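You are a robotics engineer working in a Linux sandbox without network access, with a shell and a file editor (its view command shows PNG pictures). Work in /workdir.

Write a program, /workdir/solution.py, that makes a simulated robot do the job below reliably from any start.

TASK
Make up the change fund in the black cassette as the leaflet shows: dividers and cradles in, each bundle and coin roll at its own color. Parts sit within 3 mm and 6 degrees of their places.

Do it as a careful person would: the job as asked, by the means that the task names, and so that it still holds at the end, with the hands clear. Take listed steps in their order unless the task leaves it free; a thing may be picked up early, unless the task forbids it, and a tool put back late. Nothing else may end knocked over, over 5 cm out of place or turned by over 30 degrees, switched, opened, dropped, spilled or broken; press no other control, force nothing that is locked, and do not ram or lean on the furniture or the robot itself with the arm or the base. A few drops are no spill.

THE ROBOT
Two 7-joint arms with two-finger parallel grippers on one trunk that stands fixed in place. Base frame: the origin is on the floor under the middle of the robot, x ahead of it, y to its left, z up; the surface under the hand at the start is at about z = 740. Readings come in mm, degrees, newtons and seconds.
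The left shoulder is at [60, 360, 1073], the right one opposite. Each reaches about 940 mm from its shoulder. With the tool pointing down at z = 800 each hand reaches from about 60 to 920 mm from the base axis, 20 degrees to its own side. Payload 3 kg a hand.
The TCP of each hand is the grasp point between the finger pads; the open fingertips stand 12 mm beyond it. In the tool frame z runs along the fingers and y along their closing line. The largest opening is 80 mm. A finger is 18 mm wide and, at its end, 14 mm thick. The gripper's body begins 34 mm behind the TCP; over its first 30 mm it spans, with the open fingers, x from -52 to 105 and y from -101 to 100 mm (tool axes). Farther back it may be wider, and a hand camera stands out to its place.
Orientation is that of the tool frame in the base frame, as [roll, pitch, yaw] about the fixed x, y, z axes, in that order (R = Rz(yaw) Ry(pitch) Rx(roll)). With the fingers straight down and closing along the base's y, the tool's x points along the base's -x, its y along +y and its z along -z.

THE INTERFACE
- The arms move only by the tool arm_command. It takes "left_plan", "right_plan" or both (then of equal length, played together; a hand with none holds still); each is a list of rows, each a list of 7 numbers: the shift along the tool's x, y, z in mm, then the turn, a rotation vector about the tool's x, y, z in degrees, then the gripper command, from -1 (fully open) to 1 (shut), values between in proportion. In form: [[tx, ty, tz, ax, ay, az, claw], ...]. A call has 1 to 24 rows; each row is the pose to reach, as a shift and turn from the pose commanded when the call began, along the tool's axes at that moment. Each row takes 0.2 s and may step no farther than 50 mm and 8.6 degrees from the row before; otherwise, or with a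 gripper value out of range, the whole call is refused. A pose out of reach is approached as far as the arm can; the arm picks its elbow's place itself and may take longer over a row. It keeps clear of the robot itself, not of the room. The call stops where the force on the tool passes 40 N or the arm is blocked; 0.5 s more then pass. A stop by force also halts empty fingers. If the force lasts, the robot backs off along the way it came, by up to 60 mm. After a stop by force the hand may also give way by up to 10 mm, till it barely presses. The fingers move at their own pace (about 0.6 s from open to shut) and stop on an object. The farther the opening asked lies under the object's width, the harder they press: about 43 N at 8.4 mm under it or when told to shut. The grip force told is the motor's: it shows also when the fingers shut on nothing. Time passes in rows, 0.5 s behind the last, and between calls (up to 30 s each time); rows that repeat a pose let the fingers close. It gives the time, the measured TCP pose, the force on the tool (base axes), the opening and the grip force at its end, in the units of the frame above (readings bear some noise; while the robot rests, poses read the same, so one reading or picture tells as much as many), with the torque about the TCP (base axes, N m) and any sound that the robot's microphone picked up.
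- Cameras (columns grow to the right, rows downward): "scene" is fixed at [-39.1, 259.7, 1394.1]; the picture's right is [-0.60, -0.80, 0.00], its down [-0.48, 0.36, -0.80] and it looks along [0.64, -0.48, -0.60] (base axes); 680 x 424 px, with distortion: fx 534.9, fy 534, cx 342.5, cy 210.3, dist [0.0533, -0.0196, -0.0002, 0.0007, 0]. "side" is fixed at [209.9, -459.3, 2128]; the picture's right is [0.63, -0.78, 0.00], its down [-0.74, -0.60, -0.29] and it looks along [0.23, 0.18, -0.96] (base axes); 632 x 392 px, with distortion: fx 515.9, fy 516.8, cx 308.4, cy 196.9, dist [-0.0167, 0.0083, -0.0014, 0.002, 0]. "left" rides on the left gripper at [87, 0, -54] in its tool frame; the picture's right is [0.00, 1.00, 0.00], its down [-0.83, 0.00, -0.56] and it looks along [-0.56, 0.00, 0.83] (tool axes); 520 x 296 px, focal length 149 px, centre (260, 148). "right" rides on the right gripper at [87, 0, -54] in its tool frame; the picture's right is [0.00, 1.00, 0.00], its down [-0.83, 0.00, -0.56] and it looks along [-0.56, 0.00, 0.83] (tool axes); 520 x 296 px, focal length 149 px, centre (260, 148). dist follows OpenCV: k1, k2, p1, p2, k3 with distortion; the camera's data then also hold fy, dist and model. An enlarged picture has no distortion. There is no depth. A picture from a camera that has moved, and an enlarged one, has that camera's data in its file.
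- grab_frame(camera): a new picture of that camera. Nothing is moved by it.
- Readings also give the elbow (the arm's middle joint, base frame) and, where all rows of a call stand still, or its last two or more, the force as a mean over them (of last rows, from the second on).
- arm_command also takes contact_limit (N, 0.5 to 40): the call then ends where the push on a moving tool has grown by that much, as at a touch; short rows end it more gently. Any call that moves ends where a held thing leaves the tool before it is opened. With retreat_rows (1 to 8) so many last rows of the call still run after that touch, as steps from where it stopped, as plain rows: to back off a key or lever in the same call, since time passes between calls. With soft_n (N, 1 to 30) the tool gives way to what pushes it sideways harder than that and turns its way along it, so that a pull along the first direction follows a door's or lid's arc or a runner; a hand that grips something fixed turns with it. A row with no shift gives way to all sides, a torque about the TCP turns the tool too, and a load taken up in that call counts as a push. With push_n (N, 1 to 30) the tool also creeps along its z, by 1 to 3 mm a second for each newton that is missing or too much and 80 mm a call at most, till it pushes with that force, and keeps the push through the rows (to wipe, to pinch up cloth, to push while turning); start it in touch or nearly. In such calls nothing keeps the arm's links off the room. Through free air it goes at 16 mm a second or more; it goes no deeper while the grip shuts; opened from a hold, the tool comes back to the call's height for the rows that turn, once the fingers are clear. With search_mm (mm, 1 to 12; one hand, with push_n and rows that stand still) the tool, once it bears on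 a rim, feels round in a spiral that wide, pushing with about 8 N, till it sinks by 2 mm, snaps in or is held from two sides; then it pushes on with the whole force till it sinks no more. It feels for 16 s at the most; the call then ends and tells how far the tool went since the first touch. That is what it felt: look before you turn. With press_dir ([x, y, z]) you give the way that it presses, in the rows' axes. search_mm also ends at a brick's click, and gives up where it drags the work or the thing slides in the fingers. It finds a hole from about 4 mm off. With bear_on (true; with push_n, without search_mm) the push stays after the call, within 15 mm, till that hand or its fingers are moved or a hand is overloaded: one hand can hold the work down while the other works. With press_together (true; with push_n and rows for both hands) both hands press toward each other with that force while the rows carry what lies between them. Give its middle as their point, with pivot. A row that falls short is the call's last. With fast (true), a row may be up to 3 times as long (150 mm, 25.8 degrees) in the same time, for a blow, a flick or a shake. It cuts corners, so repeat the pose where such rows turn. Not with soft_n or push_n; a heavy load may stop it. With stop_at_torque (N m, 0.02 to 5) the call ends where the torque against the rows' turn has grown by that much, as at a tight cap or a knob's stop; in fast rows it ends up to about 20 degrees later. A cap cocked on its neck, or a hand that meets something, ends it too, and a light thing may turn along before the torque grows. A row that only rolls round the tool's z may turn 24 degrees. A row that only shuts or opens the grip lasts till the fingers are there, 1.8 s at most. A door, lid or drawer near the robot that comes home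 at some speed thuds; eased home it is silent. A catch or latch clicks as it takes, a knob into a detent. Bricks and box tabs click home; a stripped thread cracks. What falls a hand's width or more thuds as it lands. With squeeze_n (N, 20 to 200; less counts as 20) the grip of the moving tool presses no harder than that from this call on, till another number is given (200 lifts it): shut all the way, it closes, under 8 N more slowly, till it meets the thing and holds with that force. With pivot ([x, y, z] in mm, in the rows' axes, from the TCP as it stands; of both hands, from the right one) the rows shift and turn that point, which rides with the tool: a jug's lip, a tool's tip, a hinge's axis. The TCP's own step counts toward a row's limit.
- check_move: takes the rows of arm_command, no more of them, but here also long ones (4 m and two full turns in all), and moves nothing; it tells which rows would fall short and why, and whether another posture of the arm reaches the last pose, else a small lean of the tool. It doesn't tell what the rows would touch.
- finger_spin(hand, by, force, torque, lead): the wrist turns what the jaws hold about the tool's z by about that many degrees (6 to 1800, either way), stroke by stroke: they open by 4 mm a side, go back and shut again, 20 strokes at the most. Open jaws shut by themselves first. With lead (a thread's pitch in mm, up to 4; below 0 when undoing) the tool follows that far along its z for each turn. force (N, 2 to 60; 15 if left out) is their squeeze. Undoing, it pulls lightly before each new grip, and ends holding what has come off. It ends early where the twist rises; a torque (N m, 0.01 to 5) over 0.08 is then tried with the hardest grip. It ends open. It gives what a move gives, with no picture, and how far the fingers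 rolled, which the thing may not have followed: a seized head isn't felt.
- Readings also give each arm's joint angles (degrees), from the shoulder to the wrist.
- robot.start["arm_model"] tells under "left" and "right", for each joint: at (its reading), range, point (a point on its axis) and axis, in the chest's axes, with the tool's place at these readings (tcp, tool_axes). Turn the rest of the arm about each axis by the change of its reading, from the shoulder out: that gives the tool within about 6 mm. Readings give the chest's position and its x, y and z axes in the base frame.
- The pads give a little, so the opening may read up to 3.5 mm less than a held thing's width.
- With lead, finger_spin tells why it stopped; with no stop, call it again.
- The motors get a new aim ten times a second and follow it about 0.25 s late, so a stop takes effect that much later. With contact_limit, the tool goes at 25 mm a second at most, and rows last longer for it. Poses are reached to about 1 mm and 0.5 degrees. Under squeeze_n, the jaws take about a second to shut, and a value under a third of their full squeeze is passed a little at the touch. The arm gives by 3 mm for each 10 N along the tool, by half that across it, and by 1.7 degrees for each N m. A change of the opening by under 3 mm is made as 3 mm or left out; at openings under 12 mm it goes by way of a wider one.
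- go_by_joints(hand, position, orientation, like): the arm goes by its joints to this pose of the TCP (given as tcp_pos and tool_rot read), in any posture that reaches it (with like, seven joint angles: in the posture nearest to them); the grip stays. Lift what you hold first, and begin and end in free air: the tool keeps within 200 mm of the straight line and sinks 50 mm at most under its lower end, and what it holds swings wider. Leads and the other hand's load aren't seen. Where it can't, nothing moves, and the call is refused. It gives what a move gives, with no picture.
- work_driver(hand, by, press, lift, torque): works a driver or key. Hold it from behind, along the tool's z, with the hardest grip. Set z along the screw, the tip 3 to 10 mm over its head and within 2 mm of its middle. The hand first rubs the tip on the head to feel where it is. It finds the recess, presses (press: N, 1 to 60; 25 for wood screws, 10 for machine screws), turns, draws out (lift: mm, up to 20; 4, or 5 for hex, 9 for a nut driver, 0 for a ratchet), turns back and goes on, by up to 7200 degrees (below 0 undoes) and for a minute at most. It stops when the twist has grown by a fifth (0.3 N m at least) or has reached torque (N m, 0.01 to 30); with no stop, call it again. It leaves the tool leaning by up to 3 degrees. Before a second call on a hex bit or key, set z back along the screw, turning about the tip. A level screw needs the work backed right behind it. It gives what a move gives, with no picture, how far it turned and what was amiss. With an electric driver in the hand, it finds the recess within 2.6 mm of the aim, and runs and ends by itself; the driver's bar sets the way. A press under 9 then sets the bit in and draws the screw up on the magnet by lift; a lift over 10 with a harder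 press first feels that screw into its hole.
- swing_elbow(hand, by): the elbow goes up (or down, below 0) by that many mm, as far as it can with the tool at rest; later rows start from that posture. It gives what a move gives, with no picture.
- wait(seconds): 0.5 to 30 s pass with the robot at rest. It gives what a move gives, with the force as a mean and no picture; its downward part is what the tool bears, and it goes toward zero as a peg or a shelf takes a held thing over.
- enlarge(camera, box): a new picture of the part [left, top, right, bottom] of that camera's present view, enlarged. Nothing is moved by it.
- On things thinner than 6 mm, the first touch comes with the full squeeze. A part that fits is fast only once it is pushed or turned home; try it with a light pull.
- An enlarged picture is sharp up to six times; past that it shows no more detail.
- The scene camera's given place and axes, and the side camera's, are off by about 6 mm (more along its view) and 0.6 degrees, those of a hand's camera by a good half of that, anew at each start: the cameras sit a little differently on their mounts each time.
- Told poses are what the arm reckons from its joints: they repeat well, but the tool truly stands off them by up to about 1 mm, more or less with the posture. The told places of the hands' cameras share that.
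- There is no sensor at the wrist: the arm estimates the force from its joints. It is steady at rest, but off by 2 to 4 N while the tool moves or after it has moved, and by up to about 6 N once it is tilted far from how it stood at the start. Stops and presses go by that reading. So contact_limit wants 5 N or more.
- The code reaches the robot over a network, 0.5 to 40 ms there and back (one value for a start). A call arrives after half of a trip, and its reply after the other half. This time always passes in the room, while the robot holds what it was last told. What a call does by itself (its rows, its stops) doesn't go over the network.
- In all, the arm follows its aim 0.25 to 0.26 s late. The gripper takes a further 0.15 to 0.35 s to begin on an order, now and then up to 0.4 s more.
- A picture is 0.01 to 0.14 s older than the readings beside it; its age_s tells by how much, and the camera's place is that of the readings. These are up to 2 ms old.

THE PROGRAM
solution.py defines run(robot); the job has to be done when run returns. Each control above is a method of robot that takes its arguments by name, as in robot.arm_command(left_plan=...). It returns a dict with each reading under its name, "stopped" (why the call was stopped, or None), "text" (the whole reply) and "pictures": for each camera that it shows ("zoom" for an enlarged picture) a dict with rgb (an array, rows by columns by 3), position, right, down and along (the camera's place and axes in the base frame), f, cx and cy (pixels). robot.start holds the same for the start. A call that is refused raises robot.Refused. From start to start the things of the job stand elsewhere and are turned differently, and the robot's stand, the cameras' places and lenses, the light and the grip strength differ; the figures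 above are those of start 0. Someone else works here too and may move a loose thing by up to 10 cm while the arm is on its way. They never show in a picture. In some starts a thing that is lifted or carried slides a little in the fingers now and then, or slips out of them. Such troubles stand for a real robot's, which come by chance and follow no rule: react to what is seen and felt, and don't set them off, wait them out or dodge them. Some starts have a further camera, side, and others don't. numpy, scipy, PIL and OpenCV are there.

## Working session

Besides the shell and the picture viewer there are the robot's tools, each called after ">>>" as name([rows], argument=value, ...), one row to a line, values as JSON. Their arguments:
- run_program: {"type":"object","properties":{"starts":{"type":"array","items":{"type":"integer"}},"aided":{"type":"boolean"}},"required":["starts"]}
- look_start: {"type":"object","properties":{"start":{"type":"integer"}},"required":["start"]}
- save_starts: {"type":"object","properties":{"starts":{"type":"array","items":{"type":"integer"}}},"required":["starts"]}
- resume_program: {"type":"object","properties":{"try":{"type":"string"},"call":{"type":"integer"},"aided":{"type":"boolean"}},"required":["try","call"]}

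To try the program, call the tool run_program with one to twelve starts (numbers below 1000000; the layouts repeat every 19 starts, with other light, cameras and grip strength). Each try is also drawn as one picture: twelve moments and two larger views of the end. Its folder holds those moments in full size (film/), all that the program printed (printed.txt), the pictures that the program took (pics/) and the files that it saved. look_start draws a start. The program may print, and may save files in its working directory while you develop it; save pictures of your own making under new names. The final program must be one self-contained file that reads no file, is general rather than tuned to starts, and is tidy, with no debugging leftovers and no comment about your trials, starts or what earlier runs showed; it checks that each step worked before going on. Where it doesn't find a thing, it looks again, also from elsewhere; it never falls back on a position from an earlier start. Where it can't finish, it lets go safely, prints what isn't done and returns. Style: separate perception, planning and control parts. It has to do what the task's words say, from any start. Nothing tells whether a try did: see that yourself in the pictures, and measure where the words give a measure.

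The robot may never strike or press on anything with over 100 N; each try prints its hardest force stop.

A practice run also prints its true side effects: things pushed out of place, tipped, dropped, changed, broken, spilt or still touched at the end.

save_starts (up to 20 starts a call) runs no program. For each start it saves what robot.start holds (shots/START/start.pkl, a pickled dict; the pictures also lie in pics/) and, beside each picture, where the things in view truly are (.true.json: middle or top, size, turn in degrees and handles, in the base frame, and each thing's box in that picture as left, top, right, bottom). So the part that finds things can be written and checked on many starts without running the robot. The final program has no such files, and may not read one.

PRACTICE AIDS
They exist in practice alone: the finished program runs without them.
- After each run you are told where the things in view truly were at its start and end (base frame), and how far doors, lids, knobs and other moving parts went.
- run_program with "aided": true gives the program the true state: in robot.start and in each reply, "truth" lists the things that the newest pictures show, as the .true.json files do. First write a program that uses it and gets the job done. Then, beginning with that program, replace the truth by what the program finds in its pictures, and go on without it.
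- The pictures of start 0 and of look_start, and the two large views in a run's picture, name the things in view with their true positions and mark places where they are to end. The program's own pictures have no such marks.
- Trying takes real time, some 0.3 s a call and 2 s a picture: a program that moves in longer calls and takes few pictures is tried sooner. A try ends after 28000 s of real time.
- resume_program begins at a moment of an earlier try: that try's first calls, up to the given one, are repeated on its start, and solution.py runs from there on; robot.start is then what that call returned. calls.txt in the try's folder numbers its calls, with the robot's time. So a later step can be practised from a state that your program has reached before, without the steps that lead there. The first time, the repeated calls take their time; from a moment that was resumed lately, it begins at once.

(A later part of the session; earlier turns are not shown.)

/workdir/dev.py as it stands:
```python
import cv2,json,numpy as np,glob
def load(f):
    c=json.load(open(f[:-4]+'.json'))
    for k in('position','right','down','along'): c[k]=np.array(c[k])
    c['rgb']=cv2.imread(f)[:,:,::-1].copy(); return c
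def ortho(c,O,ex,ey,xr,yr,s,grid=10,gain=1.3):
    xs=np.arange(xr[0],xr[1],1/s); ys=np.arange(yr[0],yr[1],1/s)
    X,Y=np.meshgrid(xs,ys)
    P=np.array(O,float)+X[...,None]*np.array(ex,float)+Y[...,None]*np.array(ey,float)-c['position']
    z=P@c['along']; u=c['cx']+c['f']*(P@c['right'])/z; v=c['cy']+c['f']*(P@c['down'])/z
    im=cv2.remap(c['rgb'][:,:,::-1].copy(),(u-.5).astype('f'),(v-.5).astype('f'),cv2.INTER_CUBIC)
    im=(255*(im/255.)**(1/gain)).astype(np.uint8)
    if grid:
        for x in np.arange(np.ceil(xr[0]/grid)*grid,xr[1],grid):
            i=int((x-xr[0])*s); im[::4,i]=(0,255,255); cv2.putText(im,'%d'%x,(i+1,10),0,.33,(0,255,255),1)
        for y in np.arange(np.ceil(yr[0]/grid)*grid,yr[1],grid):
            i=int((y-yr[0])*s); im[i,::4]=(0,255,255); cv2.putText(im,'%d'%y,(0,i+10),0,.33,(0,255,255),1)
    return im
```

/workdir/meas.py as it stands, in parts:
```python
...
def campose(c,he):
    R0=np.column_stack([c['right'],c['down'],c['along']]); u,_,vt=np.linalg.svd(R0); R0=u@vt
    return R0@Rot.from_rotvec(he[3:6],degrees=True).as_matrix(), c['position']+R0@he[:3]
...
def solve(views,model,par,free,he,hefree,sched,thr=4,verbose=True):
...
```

>>> run_program(starts=[3], aided=true)

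```text
start 3: the program ran to its end; ended at 90 s after 68 calls; force stops 0; side effects: none; picture: runs/005_start3/film.png
truly, at the start (base frame, mm): bill divider middle [683.0, 107.0, 767.0], turned 26.0 degrees; bill divider middle [666.0, 141.0, 767.0], turned 26.0 degrees; bill divider middle [649.0, 175.0, 767.0], turned 26.0 degrees; one dollar bundle middle [615.0, 243.0, 778.0], turned 26.0 degrees; five dollar bundle middle [582.0, 311.0, 778.0], turned 26.0 degrees; ten dollar bundle middle [632.0, 209.0, 778.0], turned 26.0 degrees; twenty dollar bundle middle [599.0, 277.0, 778.0], turned 26.0 degrees; red coin cradle middle [592.0, -392.0, 753.0], turned -83.0 degrees; penny roll middle [705.0, -374.0, 755.0], turned -83.0 degrees; blue coin cradle middle [427.0, -190.0, 753.0], turned 91.0 degrees; nickel roll middle [717.0, -477.0, 756.0], turned -83.0 degrees; green coin cradle middle [502.0, -567.0, 753.0], turned -34.0 degrees; dime roll middle [699.0, -323.0, 754.0], turned -83.0 degrees; orange coin cradle middle [421.0, -423.0, 753.0], turned 6.0 degrees; quarter roll middle [711.0, -425.0, 757.0], turned -83.0 degrees; change fund cassette middle [625.0, -130.0, 761.0], turned -90.0 degrees
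truly, at the end (base frame, mm): bill divider middle [683.0, 107.0, 767.0], turned 26.0 degrees; bill divider middle [666.0, 141.0, 767.0], turned 26.0 degrees; bill divider middle [649.0, 175.0, 767.0], turned 26.0 degrees; one dollar bundle middle [615.0, 243.0, 778.0], turned 26.0 degrees; five dollar bundle middle [582.0, 311.0, 778.0], turned 26.0 degrees; ten dollar bundle middle [632.0, 209.0, 778.0], turned 26.0 degrees; twenty dollar bundle middle [599.0, 277.0, 778.0], turned 26.0 degrees; red coin cradle middle [592.0, -392.0, 753.0], turned -83.0 degrees; penny roll middle [705.0, -374.0, 755.0], turned -83.0 degrees; blue coin cradle middle [427.0, -190.0, 753.0], turned 91.0 degrees; nickel roll middle [717.0, -477.0, 756.0], turned -83.0 degrees; green coin cradle middle [502.0, -567.0, 753.0], turned -34.0 degrees; dime roll middle [699.0, -323.0, 754.0], turned -83.0 degrees; orange coin cradle middle [421.0, -423.0, 753.0], turned 6.0 degrees; quarter roll middle [711.0, -425.0, 757.0], turned -83.0 degrees; change fund cassette middle [625.0, -130.0, 761.0], turned -90.0 degrees
   0.01 -0.4   0.2  -0.2   0.4 ] None [-0.9, -1.2, 1.0]
  sink [ 0.4   0.21 -0.2   0.2  -0.2   0.4 ] None [-1.7, 0.1, 1.3]
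dither arrive [ 2.02  1.16  2.5  -0.1   0.1   0.4 ]
  down [-0.28 -0.54 -0.7  -0.1   0.1  -0.1 ]
  corr [-0.48 -0.34 -0.2  -0.1   0.1  -0.2 ] [-1.5, -1.5, 1.0]
  corr [ 0.42 -0.24 -0.3   0.3  -0.1   0.3 ] [-1.4, -0.3, 0.2]
  corr [ 0.12  0.06  0.7  -0.1   0.   -0.2 ] [-1.5, -0.2, 0.9]
  corr [-0.38  0.16 -0.6  -0.1   0.1   0.2 ] [0.3, -0.7, -0.6]
  wait [-0.38  0.16 -0.7  -0.1   0.1   0.2 ]
  sink [-0.48 -0.04 -0.8  -0.1   0.1   0.2 ] None [-0.7, -2.0, -0.2]
  sink [-0.28 -0.14 -0.5  -0.1   0.1   0.2 ] None [0.1, -1.9, 0.3]
  sink [-0.28 -0.04 -0.3  -0.1   0.1   0.2 ] None [-0.9, -0.9, 1.3]
plain arrive [ 0.31  0.27 -1.1   0.4   0.1  -0.2 ]
  down [ 0.01 -0.23  0.2   0.2   0.1  -0.2 ]
  corr [ 0.11  0.47  0.5  -0.3  -0.    0.2 ] [0.6, -0.8, 1.7]
  corr [-0.29 -0.13 -0.6  -0.2  -0.    0.2 ] [0.5, 0.8, 2.1]
  corr [-0.29 -0.03  0.4   0.2  -0.3  -0.3 ] [-0.1, 0.0, 0.0]
  corr [-0.39 -0.23  0.2  -0.    0.4   0.1 ] [0.9, -1.1, 0.8]
  wait [-0.19 -0.13  0.4  -0.    0.4   0.1 ]
  sink [ 0.01  0.07 -0.3  -0.    0.4   0.2 ] None [-1.2, -2.7, 0.2]
  sink [ 0.11 -0.03  0.4  -0.    0.4   0.2 ] None [-0.1, -2.1, 1.2]
  sink [ 0.51 -0.43  0.2  -0.    0.4   0.1 ] None [-0.1, -1.2, 0.5]
lift arrive [-0.3  -0.42  0.1   0.4  -0.1   0.2 ]
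  down [ 0.1   0.08 -0.3  -0.3   0.   -0.2 ]
  corr [ 0.2  -0.12  0.2  -0.3  -0.1   0.1 ] [-1.0, -0.3, 0.8]
  corr [ 0.2  -0.02 -0.2  -0.    0.3   0.1 ] [0.2, 0.4, 1.6]
  corr [ 0.2  -0.02  0.2   0.4   0.1   0.1 ] [1.3, 0.1, 0.6]
  corr [-0.2   0.08  0.5  -0.3  -0.2  -0.4 ] [-0.1, 1.9, 1.3]
  wait [-0.2   0.18  0.2  -0.3  -0.2  -0.4 ]
  sink [-0.1  -0.02  0.6  -0.3  -0.1  -0.4 ] None [-1.6, 0.2, -0.6]
  sink [-0.2   0.08  0.8  -0.3  -0.2  -0.4 ] None [0.2, -0.8, -0.7]
  sink [-0.2  -0.22  0.5  -0.3  -0.2  -0.4 ] None [-1.2, 0.5, 2.4]
dither arrive [-0.75 -0.21 -0.9   0.5   0.2  -0.2 ]
  down [-0.05  0.29 -0.2  -0.2   0.1  -0.2 ]
  corr [ 0.65 -0.01  0.5  -0.1  -0.3   0.2 ] [0.1, -0.4, -0.7]
  corr [ 0.05 -0.61 -0.3   0.1  -0.   -0.1 ] [-0.2, -1.1, 0.2]
  corr [ 0.55  0.59 -0.3   0.1  -0.   -0.  ] [-0.3, -1.0, 1.8]
  corr [-0.05 -0.21  0.2  -0.2   0.2   0.3 ] [-0.4, -0.3, 0.2]
  wait [-0.05 -0.21  0.2  -0.2   0.2   0.3 ]
  sink [-0.25 -0.01  0.5  -0.2   0.2   0.3 ] None [-1.0, -1.5, 0.6]
  sink [-0.45  0.19  0.4  -0.2   0.2   0.3 ] None [0.6, -1.9, 0.3]
  sink [-0.35  0.29  0.1  -0.2   0.2   0.3 ] None [-2.2, -0.2, 2.2]
```

```bash
cd /workdir; cat runs/005_start3/printed.txt | head -42
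```

```text
1.8 None [450.0, -450.5, 1000.0] [179.9, 0.1, -179.9] []
plain arrive [ 0.19  0.14 -0.1   0.    0.    0.1 ]
  down [-0.01  0.14 -1.2  -0.1  -0.    0.2 ]
  corr [-0.21  0.14  0.3   0.3  -0.3  -0.4 ] [-0.5, 0.3, 0.7]
  corr [-0.31 -0.16  0.4  -0.1  -0.    0.2 ] [0.3, 0.0, 0.0]
  corr [ 0.09 -0.26 -0.4  -0.1  -0.    0.2 ] [0.9, 0.0, 0.4]
  corr [-0.01  0.04  0.6   0.1   0.4  -0.3 ] [-1.2, -2.4, -1.4]
  wait [-0.11  0.04  0.5   0.1   0.4  -0.3 ]
  sink [ 0.19  0.14  0.    0.2   0.4  -0.3 ] None [-0.2, -1.7, 1.8]
  sink [-0.01  0.14  0.4   0.2   0.4  -0.3 ] None [-1.0, -0.3, 0.1]
  sink [ 0.09  0.24  0.1   0.2   0.4  -0.3 ] None [-0.1, -0.4, -1.8]
lift arrive [-0.2   0.21 -0.7   0.6  -0.1   0.2 ]
  down [ 0.3   0.01  0.5  -0.5   0.2  -0.1 ]
  corr [ 0.   -0.59 -0.4   0.2  -0.2  -0.1 ] [0.0, -1.0, 0.2]
  corr [ 0.4  -0.19 -0.2  -0.2   0.   -0.1 ] [-0.9, -0.6, 1.3]
  corr [-0.6   0.11  0.9  -0.2   0.   -0.1 ] [-1.5, -0.2, 1.0]
  corr [ 0.5  -0.19 -0.4   0.2  -0.2   0.4 ] [-1.4, -0.5, 0.1]
  wait [ 0.5  -0.09 -0.2   0.2  -0.2   0.4 ]
  sink [ 0.4   0.01 -0.2   0.2  -0.2   0.4 ] None [0.2, -0.9, 1.3]
  sink [ 0.5   0.01 -0.4   0.2  -0.2   0.4 ] None [-0.9, -1.2, 1.0]
  sink [ 0.4   0.21 -0.2   0.2  -0.2   0.4 ] None [-1.7, 0.1, 1.3]
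dither arrive [ 2.02  1.16  2.5  -0.1   0.1   0.4 ]
  down [-0.28 -0.54 -0.7  -0.1   0.1  -0.1 ]
  corr [-0.48 -0.34 -0.2  -0.1   0.1  -0.2 ] [-1.5, -1.5, 1.0]
  corr [ 0.42 -0.24 -0.3   0.3  -0.1   0.3 ] [-1.4, -0.3, 0.2]
  corr [ 0.12  0.06  0.7  -0.1   0.   -0.2 ] [-1.5, -0.2, 0.9]
  corr [-0.38  0.16 -0.6  -0.1   0.1   0.2 ] [0.3, -0.7, -0.6]
  wait [-0.38  0.16 -0.7  -0.1   0.1   0.2 ]
  sink [-0.48 -0.04 -0.8  -0.1   0.1   0.2 ] None [-0.7, -2.0, -0.2]
  sink [-0.28 -0.14 -0.5  -0.1   0.1   0.2 ] None [0.1, -1.9, 0.3]
  sink [-0.28 -0.04 -0.3  -0.1   0.1   0.2 ] None [-0.9, -0.9, 1.3]
plain arrive [ 0.31  0.27 -1.1   0.4   0.1  -0.2 ]
  down [ 0.01 -0.23  0.2   0.2   0.1  -0.2 ]
  corr [ 0.11  0.47  0.5  -0.3  -0.    0.2 ] [0.6, -0.8, 1.7]
  corr [-0.29 -0.13 -0.6  -0.2  -0.    0.2 ] [0.5, 0.8, 2.1]
  corr [-0.29 -0.03  0.4   0.2  -0.3  -0.3 ] [-0.1, 0.0, 0.0]
  corr [-0.39 -0.23  0.2  -0.    0.4   0.1 ] [0.9, -1.1, 0.8]
  wait [-0.19 -0.13  0.4  -0.    0.4   0.1 ]
  sink [ 0.01  0.07 -0.3  -0.    0.4   0.2 ] None [-1.2, -2.7, 0.2]
  sink [ 0.11 -0.03  0.4  -0.    0.4   0.2 ] None [-0.1, -2.1, 1.2]
  sink [ 0.51 -0.43  0.2  -0.    0.4   0.1 ] None [-0.1, -1.2, 0.5]
lift arrive [-0.3  -0.42  0.1   0.4  -0.1   0.2 ]
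```

>>> save_starts(starts=[119,220,321,422,523,624,725,826,927,1028,1129,1230,1331,1432,1533,1634,1735,1836,1937,2038])

```text
shots/119: start.pkl, pics/000_scene.true.json, pics/000_right.true.json, pics/000_left.true.json, pics/000_side.true.json
shots/220: start.pkl, pics/000_scene.true.json, pics/000_right.true.json, pics/000_left.true.json, pics/000_side.true.json
shots/321: start.pkl, pics/000_scene.true.json, pics/000_right.true.json, pics/000_left.true.json, pics/000_side.true.json
shots/422: start.pkl, pics/000_scene.true.json, pics/000_right.true.json, pics/000_left.true.json, pics/000_side.true.json
shots/523: start.pkl, pics/000_scene.true.json, pics/000_right.true.json, pics/000_left.true.json, pics/000_side.true.json
shots/624: start.pkl, pics/000_scene.true.json, pics/000_right.true.json, pics/000_left.true.json, pics/000_side.true.json
shots/725: start.pkl, pics/000_scene.true.json, pics/000_right.true.json, pics/000_left.true.json, pics/000_side.true.json
shots/826: start.pkl, pics/000_scene.true.json, pics/000_right.true.json, pics/000_left.true.json, pics/000_side.true.json
shots/927: start.pkl, pics/000_scene.true.json, pics/000_right.true.json, pics/000_left.true.json, pics/000_side.true.json
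shots/1028: start.pkl, pics/000_scene.true.json, pics/000_right.true.json, pics/000_left.true.json, pics/000_side.true.json
shots/1129: start.pkl, pics/000_scene.true.json, pics/000_right.true.json, pics/000_left.true.json, pics/000_side.true.json
shots/1230: start.pkl, pics/000_scene.true.json, pics/000_right.true.json, pics/000_left.true.json, pics/000_side.true.json
shots/1331: start.pkl, pics/000_scene.true.json, pics/000_right.true.json, pics/000_left.true.json, pics/000_side.true.json
shots/1432: start.pkl, pics/000_scene.true.json, pics/000_right.true.json, pics/000_left.true.json, pics/000_side.true.json
shots/1533: start.pkl, pics/000_scene.true.json, pics/000_right.true.json, pics/000_left.true.json, pics/000_side.true.json
shots/1634: start.pkl, pics/000_scene.true.json, pics/000_right.true.json, pics/000_left.true.json, pics/000_side.true.json
shots/1735: start.pkl, pics/000_scene.true.json, pics/000_right.true.json, pics/000_left.true.json, pics/000_side.true.json
shots/1836: start.pkl, pics/000_scene.true.json, pics/000_right.true.json, pics/000_left.true.json, pics/000_side.true.json
shots/1937: start.pkl, pics/000_scene.true.json, pics/000_right.true.json, pics/000_left.true.json, pics/000_side.true.json
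shots/2038: start.pkl, pics/000_scene.true.json, pics/000_right.true.json, pics/000_left.true.json, pics/000_side.true.json
```

```bash
cd /workdir; cat > col.py <<'E'
from dev import *
import os
np.set_printoptions(precision=2,suppress=True,linewidth=200)
def P(c,p):
    d=np.array(p)-c['position']; z=d@c['along']; return c['cx']+c['f']*(d@c['right'])/z, c['cy']+c['f']*(d@c['down'])/z
rows={}
ims=[]
for s in sorted(os.listdir('shots'),key=int):
    for h in('left','right'):
        c=load(f'shots/{s}/pics/000_{h}.png'); th=json.load(open(f'shots/{s}/pics/000_{h}.true.json'))['things']
        im=c['rgb'].astype(float); tab=np.median(im[:170,100:420].reshape(-1,3),0)
        if h=='right': ims.append(cv2.resize(c['rgb'][:,:,::-1],(260,148),interpolation=cv2.INTER_AREA))
        rows.setdefault('table',[]).append(np.r_[tab,np.log(tab[0]/tab[1]),np.log(tab[2]/tab[1]),0,0])
        for t in th:
            n=t['name']
            if 'cradle' in n: p=np.array(t['centre'])+[0,0,2]
            elif 'bundle' in n: p=np.array(t['centre'])+[0,0,33]
            elif 'divider' in n: p=np.array(t['centre'])+[0,0,20]
            else: continue
            if ('cradle' in n)!=(h=='right'): continue
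            ps=[(n,p)]
            if 'bundle' in n: ps.append(('paper',p-55*np.array([np.cos(np.radians(t['yaw'])),np.sin(np.radians(t['yaw'])),0])))
            for n,p in ps:
                u,v=P(c,p)
                if 2<u<517 and 2<v<180:
                    x=im[int(v),int(u)]+1; w=x/tab; hs=cv2.cvtColor((w[None,None]/3).astype('f'),cv2.COLOR_RGB2HSV)[0,0]
                    rows.setdefault(n,[]).append(np.r_[w,np.log(w[0]/w[1]),np.log(w[2]/w[1]),(hs[0]+30)%360-30,hs[1]])
for k,v in rows.items():
    v=np.array(v); print(k,len(v),'\n',np.percentile(v,[0 if k=='table' else 12,50,100 if k=='table' else 88],axis=0))
ims=ims[:36]
cv2.imwrite('v/a.png',np.vstack([np.hstack(ims[i:i+6]) for i in range(0,36,6)]))
E
python3 col.py
```

```text
table 78 
 [[ 93.    90.    76.    -0.06  -0.19   0.     0.  ]
 [123.   119.   103.     0.03  -0.13   0.     0.  ]
 [164.   152.   137.     0.13  -0.05   0.     0.  ]]
bill divider 112 
 [[  0.77   0.82   0.92  -0.08   0.09 215.45   0.13]
 [  0.95   1.03   1.16  -0.06   0.12 219.94   0.17]
 [  1.08   1.17   1.31  -0.04   0.13 223.57   0.19]]
one dollar bundle 36 
 [[  0.26   0.47   1.08  -0.63   0.76 224.79   0.68]
 [  0.29   0.51   1.24  -0.59   0.86 225.34   0.77]
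 [  0.35   0.6    1.46  -0.41   0.89 226.13   0.78]]
paper 149 
 [[  1.     1.06   1.04  -0.07  -0.03 150.63   0.04]
 [  1.12   1.19   1.18  -0.06  -0.01 169.39   0.06]
 [  1.35   1.43   1.44  -0.05   0.   185.37   0.07]]
five dollar bundle 36 
 [[ 0.92  0.28  0.27  0.65 -0.06 -1.46  0.48]
 [ 1.01  0.33  0.32  1.17 -0.01  0.37  0.7 ]
 [ 1.09  0.42  0.44  1.27  0.02  1.69  0.72]]
ten dollar bundle 35 
 [[ 1.26  1.08  0.26  0.12 -1.47 48.49  0.65]
 [ 1.37  1.18  0.33  0.14 -1.27 49.44  0.76]
 [ 1.59  1.36  0.49  0.16 -0.92 50.33  0.8 ]]
twenty dollar bundle 37 
 [[  0.54   0.34   0.85   0.37   0.83 260.19   0.56]
 [  0.6    0.38   1.02   0.48   0.99 261.46   0.63]
 [  0.67   0.42   1.14   0.52   1.05 263.14   0.65]]
red coin cradle 34 
 [[ 1.07  0.3   0.3   1.1  -0.06 -0.56  0.67]
 [ 1.13  0.35  0.34  1.18 -0.01  0.33  0.7 ]
 [ 1.2   0.39  0.39  1.27  0.02  1.37  0.73]]
blue coin cradle 34 
 [[  0.22   0.43   1.05  -0.69   0.81 224.52   0.72]
 [  0.27   0.5    1.2   -0.64   0.88 225.25   0.78]
 [  0.35   0.59   1.3   -0.47   0.91 226.28   0.8 ]]
green coin cradle 37 
 [[  0.27   0.81   0.46  -1.12  -0.56 140.51   0.58]
 [  0.34   0.9    0.52  -0.99  -0.52 141.38   0.63]
 [  0.4    0.98   0.6   -0.88  -0.47 142.23   0.67]]
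orange coin cradle 34 
 [[ 1.27  0.62  0.22  0.62 -1.03 20.27  0.72]
 [ 1.4   0.7   0.28  0.7  -0.9  22.21  0.8 ]
 [ 1.48  0.79  0.39  0.74 -0.62 23.06  0.83]]
```

View /workdir/v/a.png

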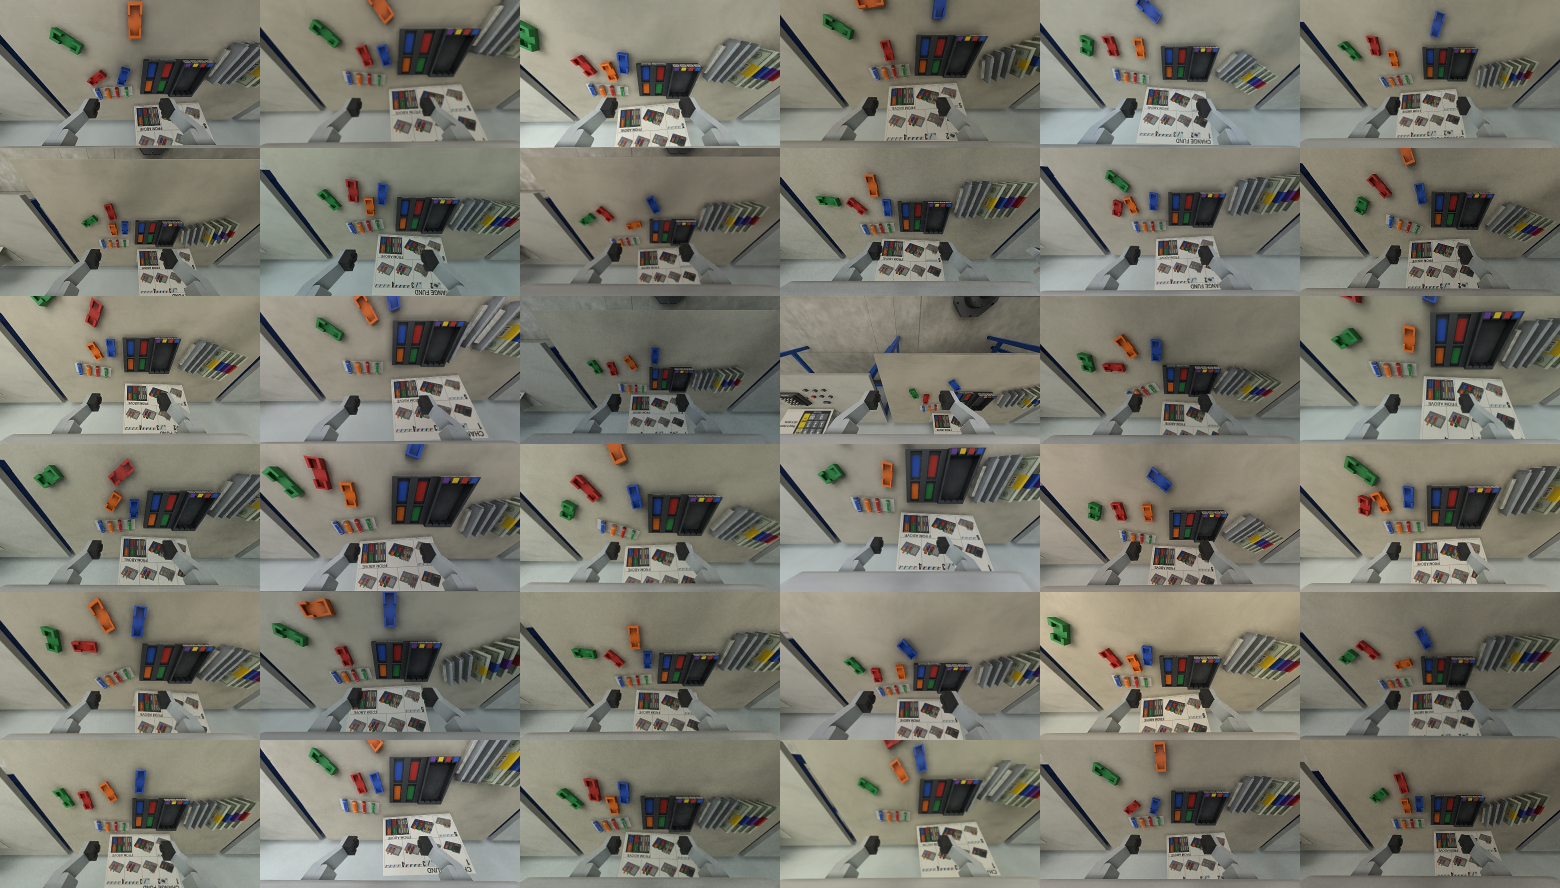

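```bash
cd /workdir; cat > m_roll.py <<'E'
from meas import *
he=[3.72,-0.29,1.21,0.07,0.04,-0.21]
def cal(f):
    c=load(f); R,p=campose(c,he); c['position']=p; c['right'],c['down'],c['along']=R.T; return c
c=cal('runs/003_start3/pics/022_zoom.png')
a=np.radians(7); ex=np.array([np.cos(a),np.sin(a),0]); ey=np.array([-np.sin(a),np.cos(a),0])
ims=[]
for p,r in (([699,-323,754],9),([705,-374,755],10),([711,-425,757],12.5),([717,-477,756],11)):
    ims.append(np.vstack([ortho(c,np.array(p)+[0,0,dz],ex,-ey,(-48,48),(-16,16),4,10,1.2) for dz in (0,r)]))
t=np.hstack(ims)
z=cv2.imread('runs/003_start3/pics/019_zoom.png')[::-1,::-1][:90]; z=cv2.resize(z,None,fx=t.shape[1]/520,fy=t.shape[1]/520,interpolation=cv2.INTER_CUBIC)
cv2.imwrite('v/a.png',np.vstack([t,z]))
# ring profile along the top line of each roll
for p,r in (([699,-323,754],9),([705,-374,755],10),([711,-425,757],12.5),([717,-477,756],11)):
    im=ortho(c,np.array(p)+[0,0,r],ex,-ey,(-48,48),(-1,1),10,0,1).astype(float).min(2).mean(0)
    g=gaussian_filter1d(im,3,order=1); xs=np.arange(-48,48,.1)
    print([round(xs[i],1) for i in range(1,len(g)-1) if abs(g[i])>2.5 and abs(g[i])>=abs(g[i-1]) and abs(g[i])>abs(g[i+1]) and abs(xs[i])>20])
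# leaflet corners by triangulation
def ray(c,u,v):
    d=c['along']+c['right']*(u-c['cx'])/c['f']+c['down']*(v-c['cy'])/c['f']; return c['position'],d/np.linalg.norm(d)
def tri(rs):
    A=sum(np.eye(3)-np.outer(d,d) for p,d in rs); b=sum((np.eye(3)-np.outer(d,d))@p for p,d in rs); return np.linalg.solve(A,b)
s=load('runs/002_start3/pics/001_zoom.png'); h=cal('runs/002_start3/pics/005_zoom.png'); ks=680/713; kh=520/780
for n,(a,b) in dict(topleft=((255,51),(565,806)),topright=((567,178),(35,806)),lowleft=((142,267),(527,441)),lowright=((412,436),(90,461))).items():
    print(n,tri([ray(s,a[0]*423/444,a[1]*423/444),ray(h,b[0]*kh,(b[1]-444)*kh)]).round())
E
python3 m_roll.py
```

```text
[np.float64(-38.7), np.float64(-37.3), np.float64(-34.7), np.float64(-25.7), np.float64(-23.7), np.float64(25.4), np.float64(27.6)]
[np.float64(-29.2), np.float64(-26.8), np.float64(27.5), np.float64(30.6), np.float64(38.3)]
[np.float64(-40.4), np.float64(-39.4), np.float64(-36.2), np.float64(-27.0), np.float64(-24.4), np.float64(25.7), np.float64(28.2)]
[np.float64(-42.0), np.float64(-39.9), np.float64(-30.0), np.float64(-27.3), np.float64(28.6), np.float64(31.4), np.float64(39.2)]
topleft [1000.   26.  997.]
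topright [1011. -445. 1009.]
lowleft [819.   6. 732.]
lowright [ 849. -444.  738.]
```

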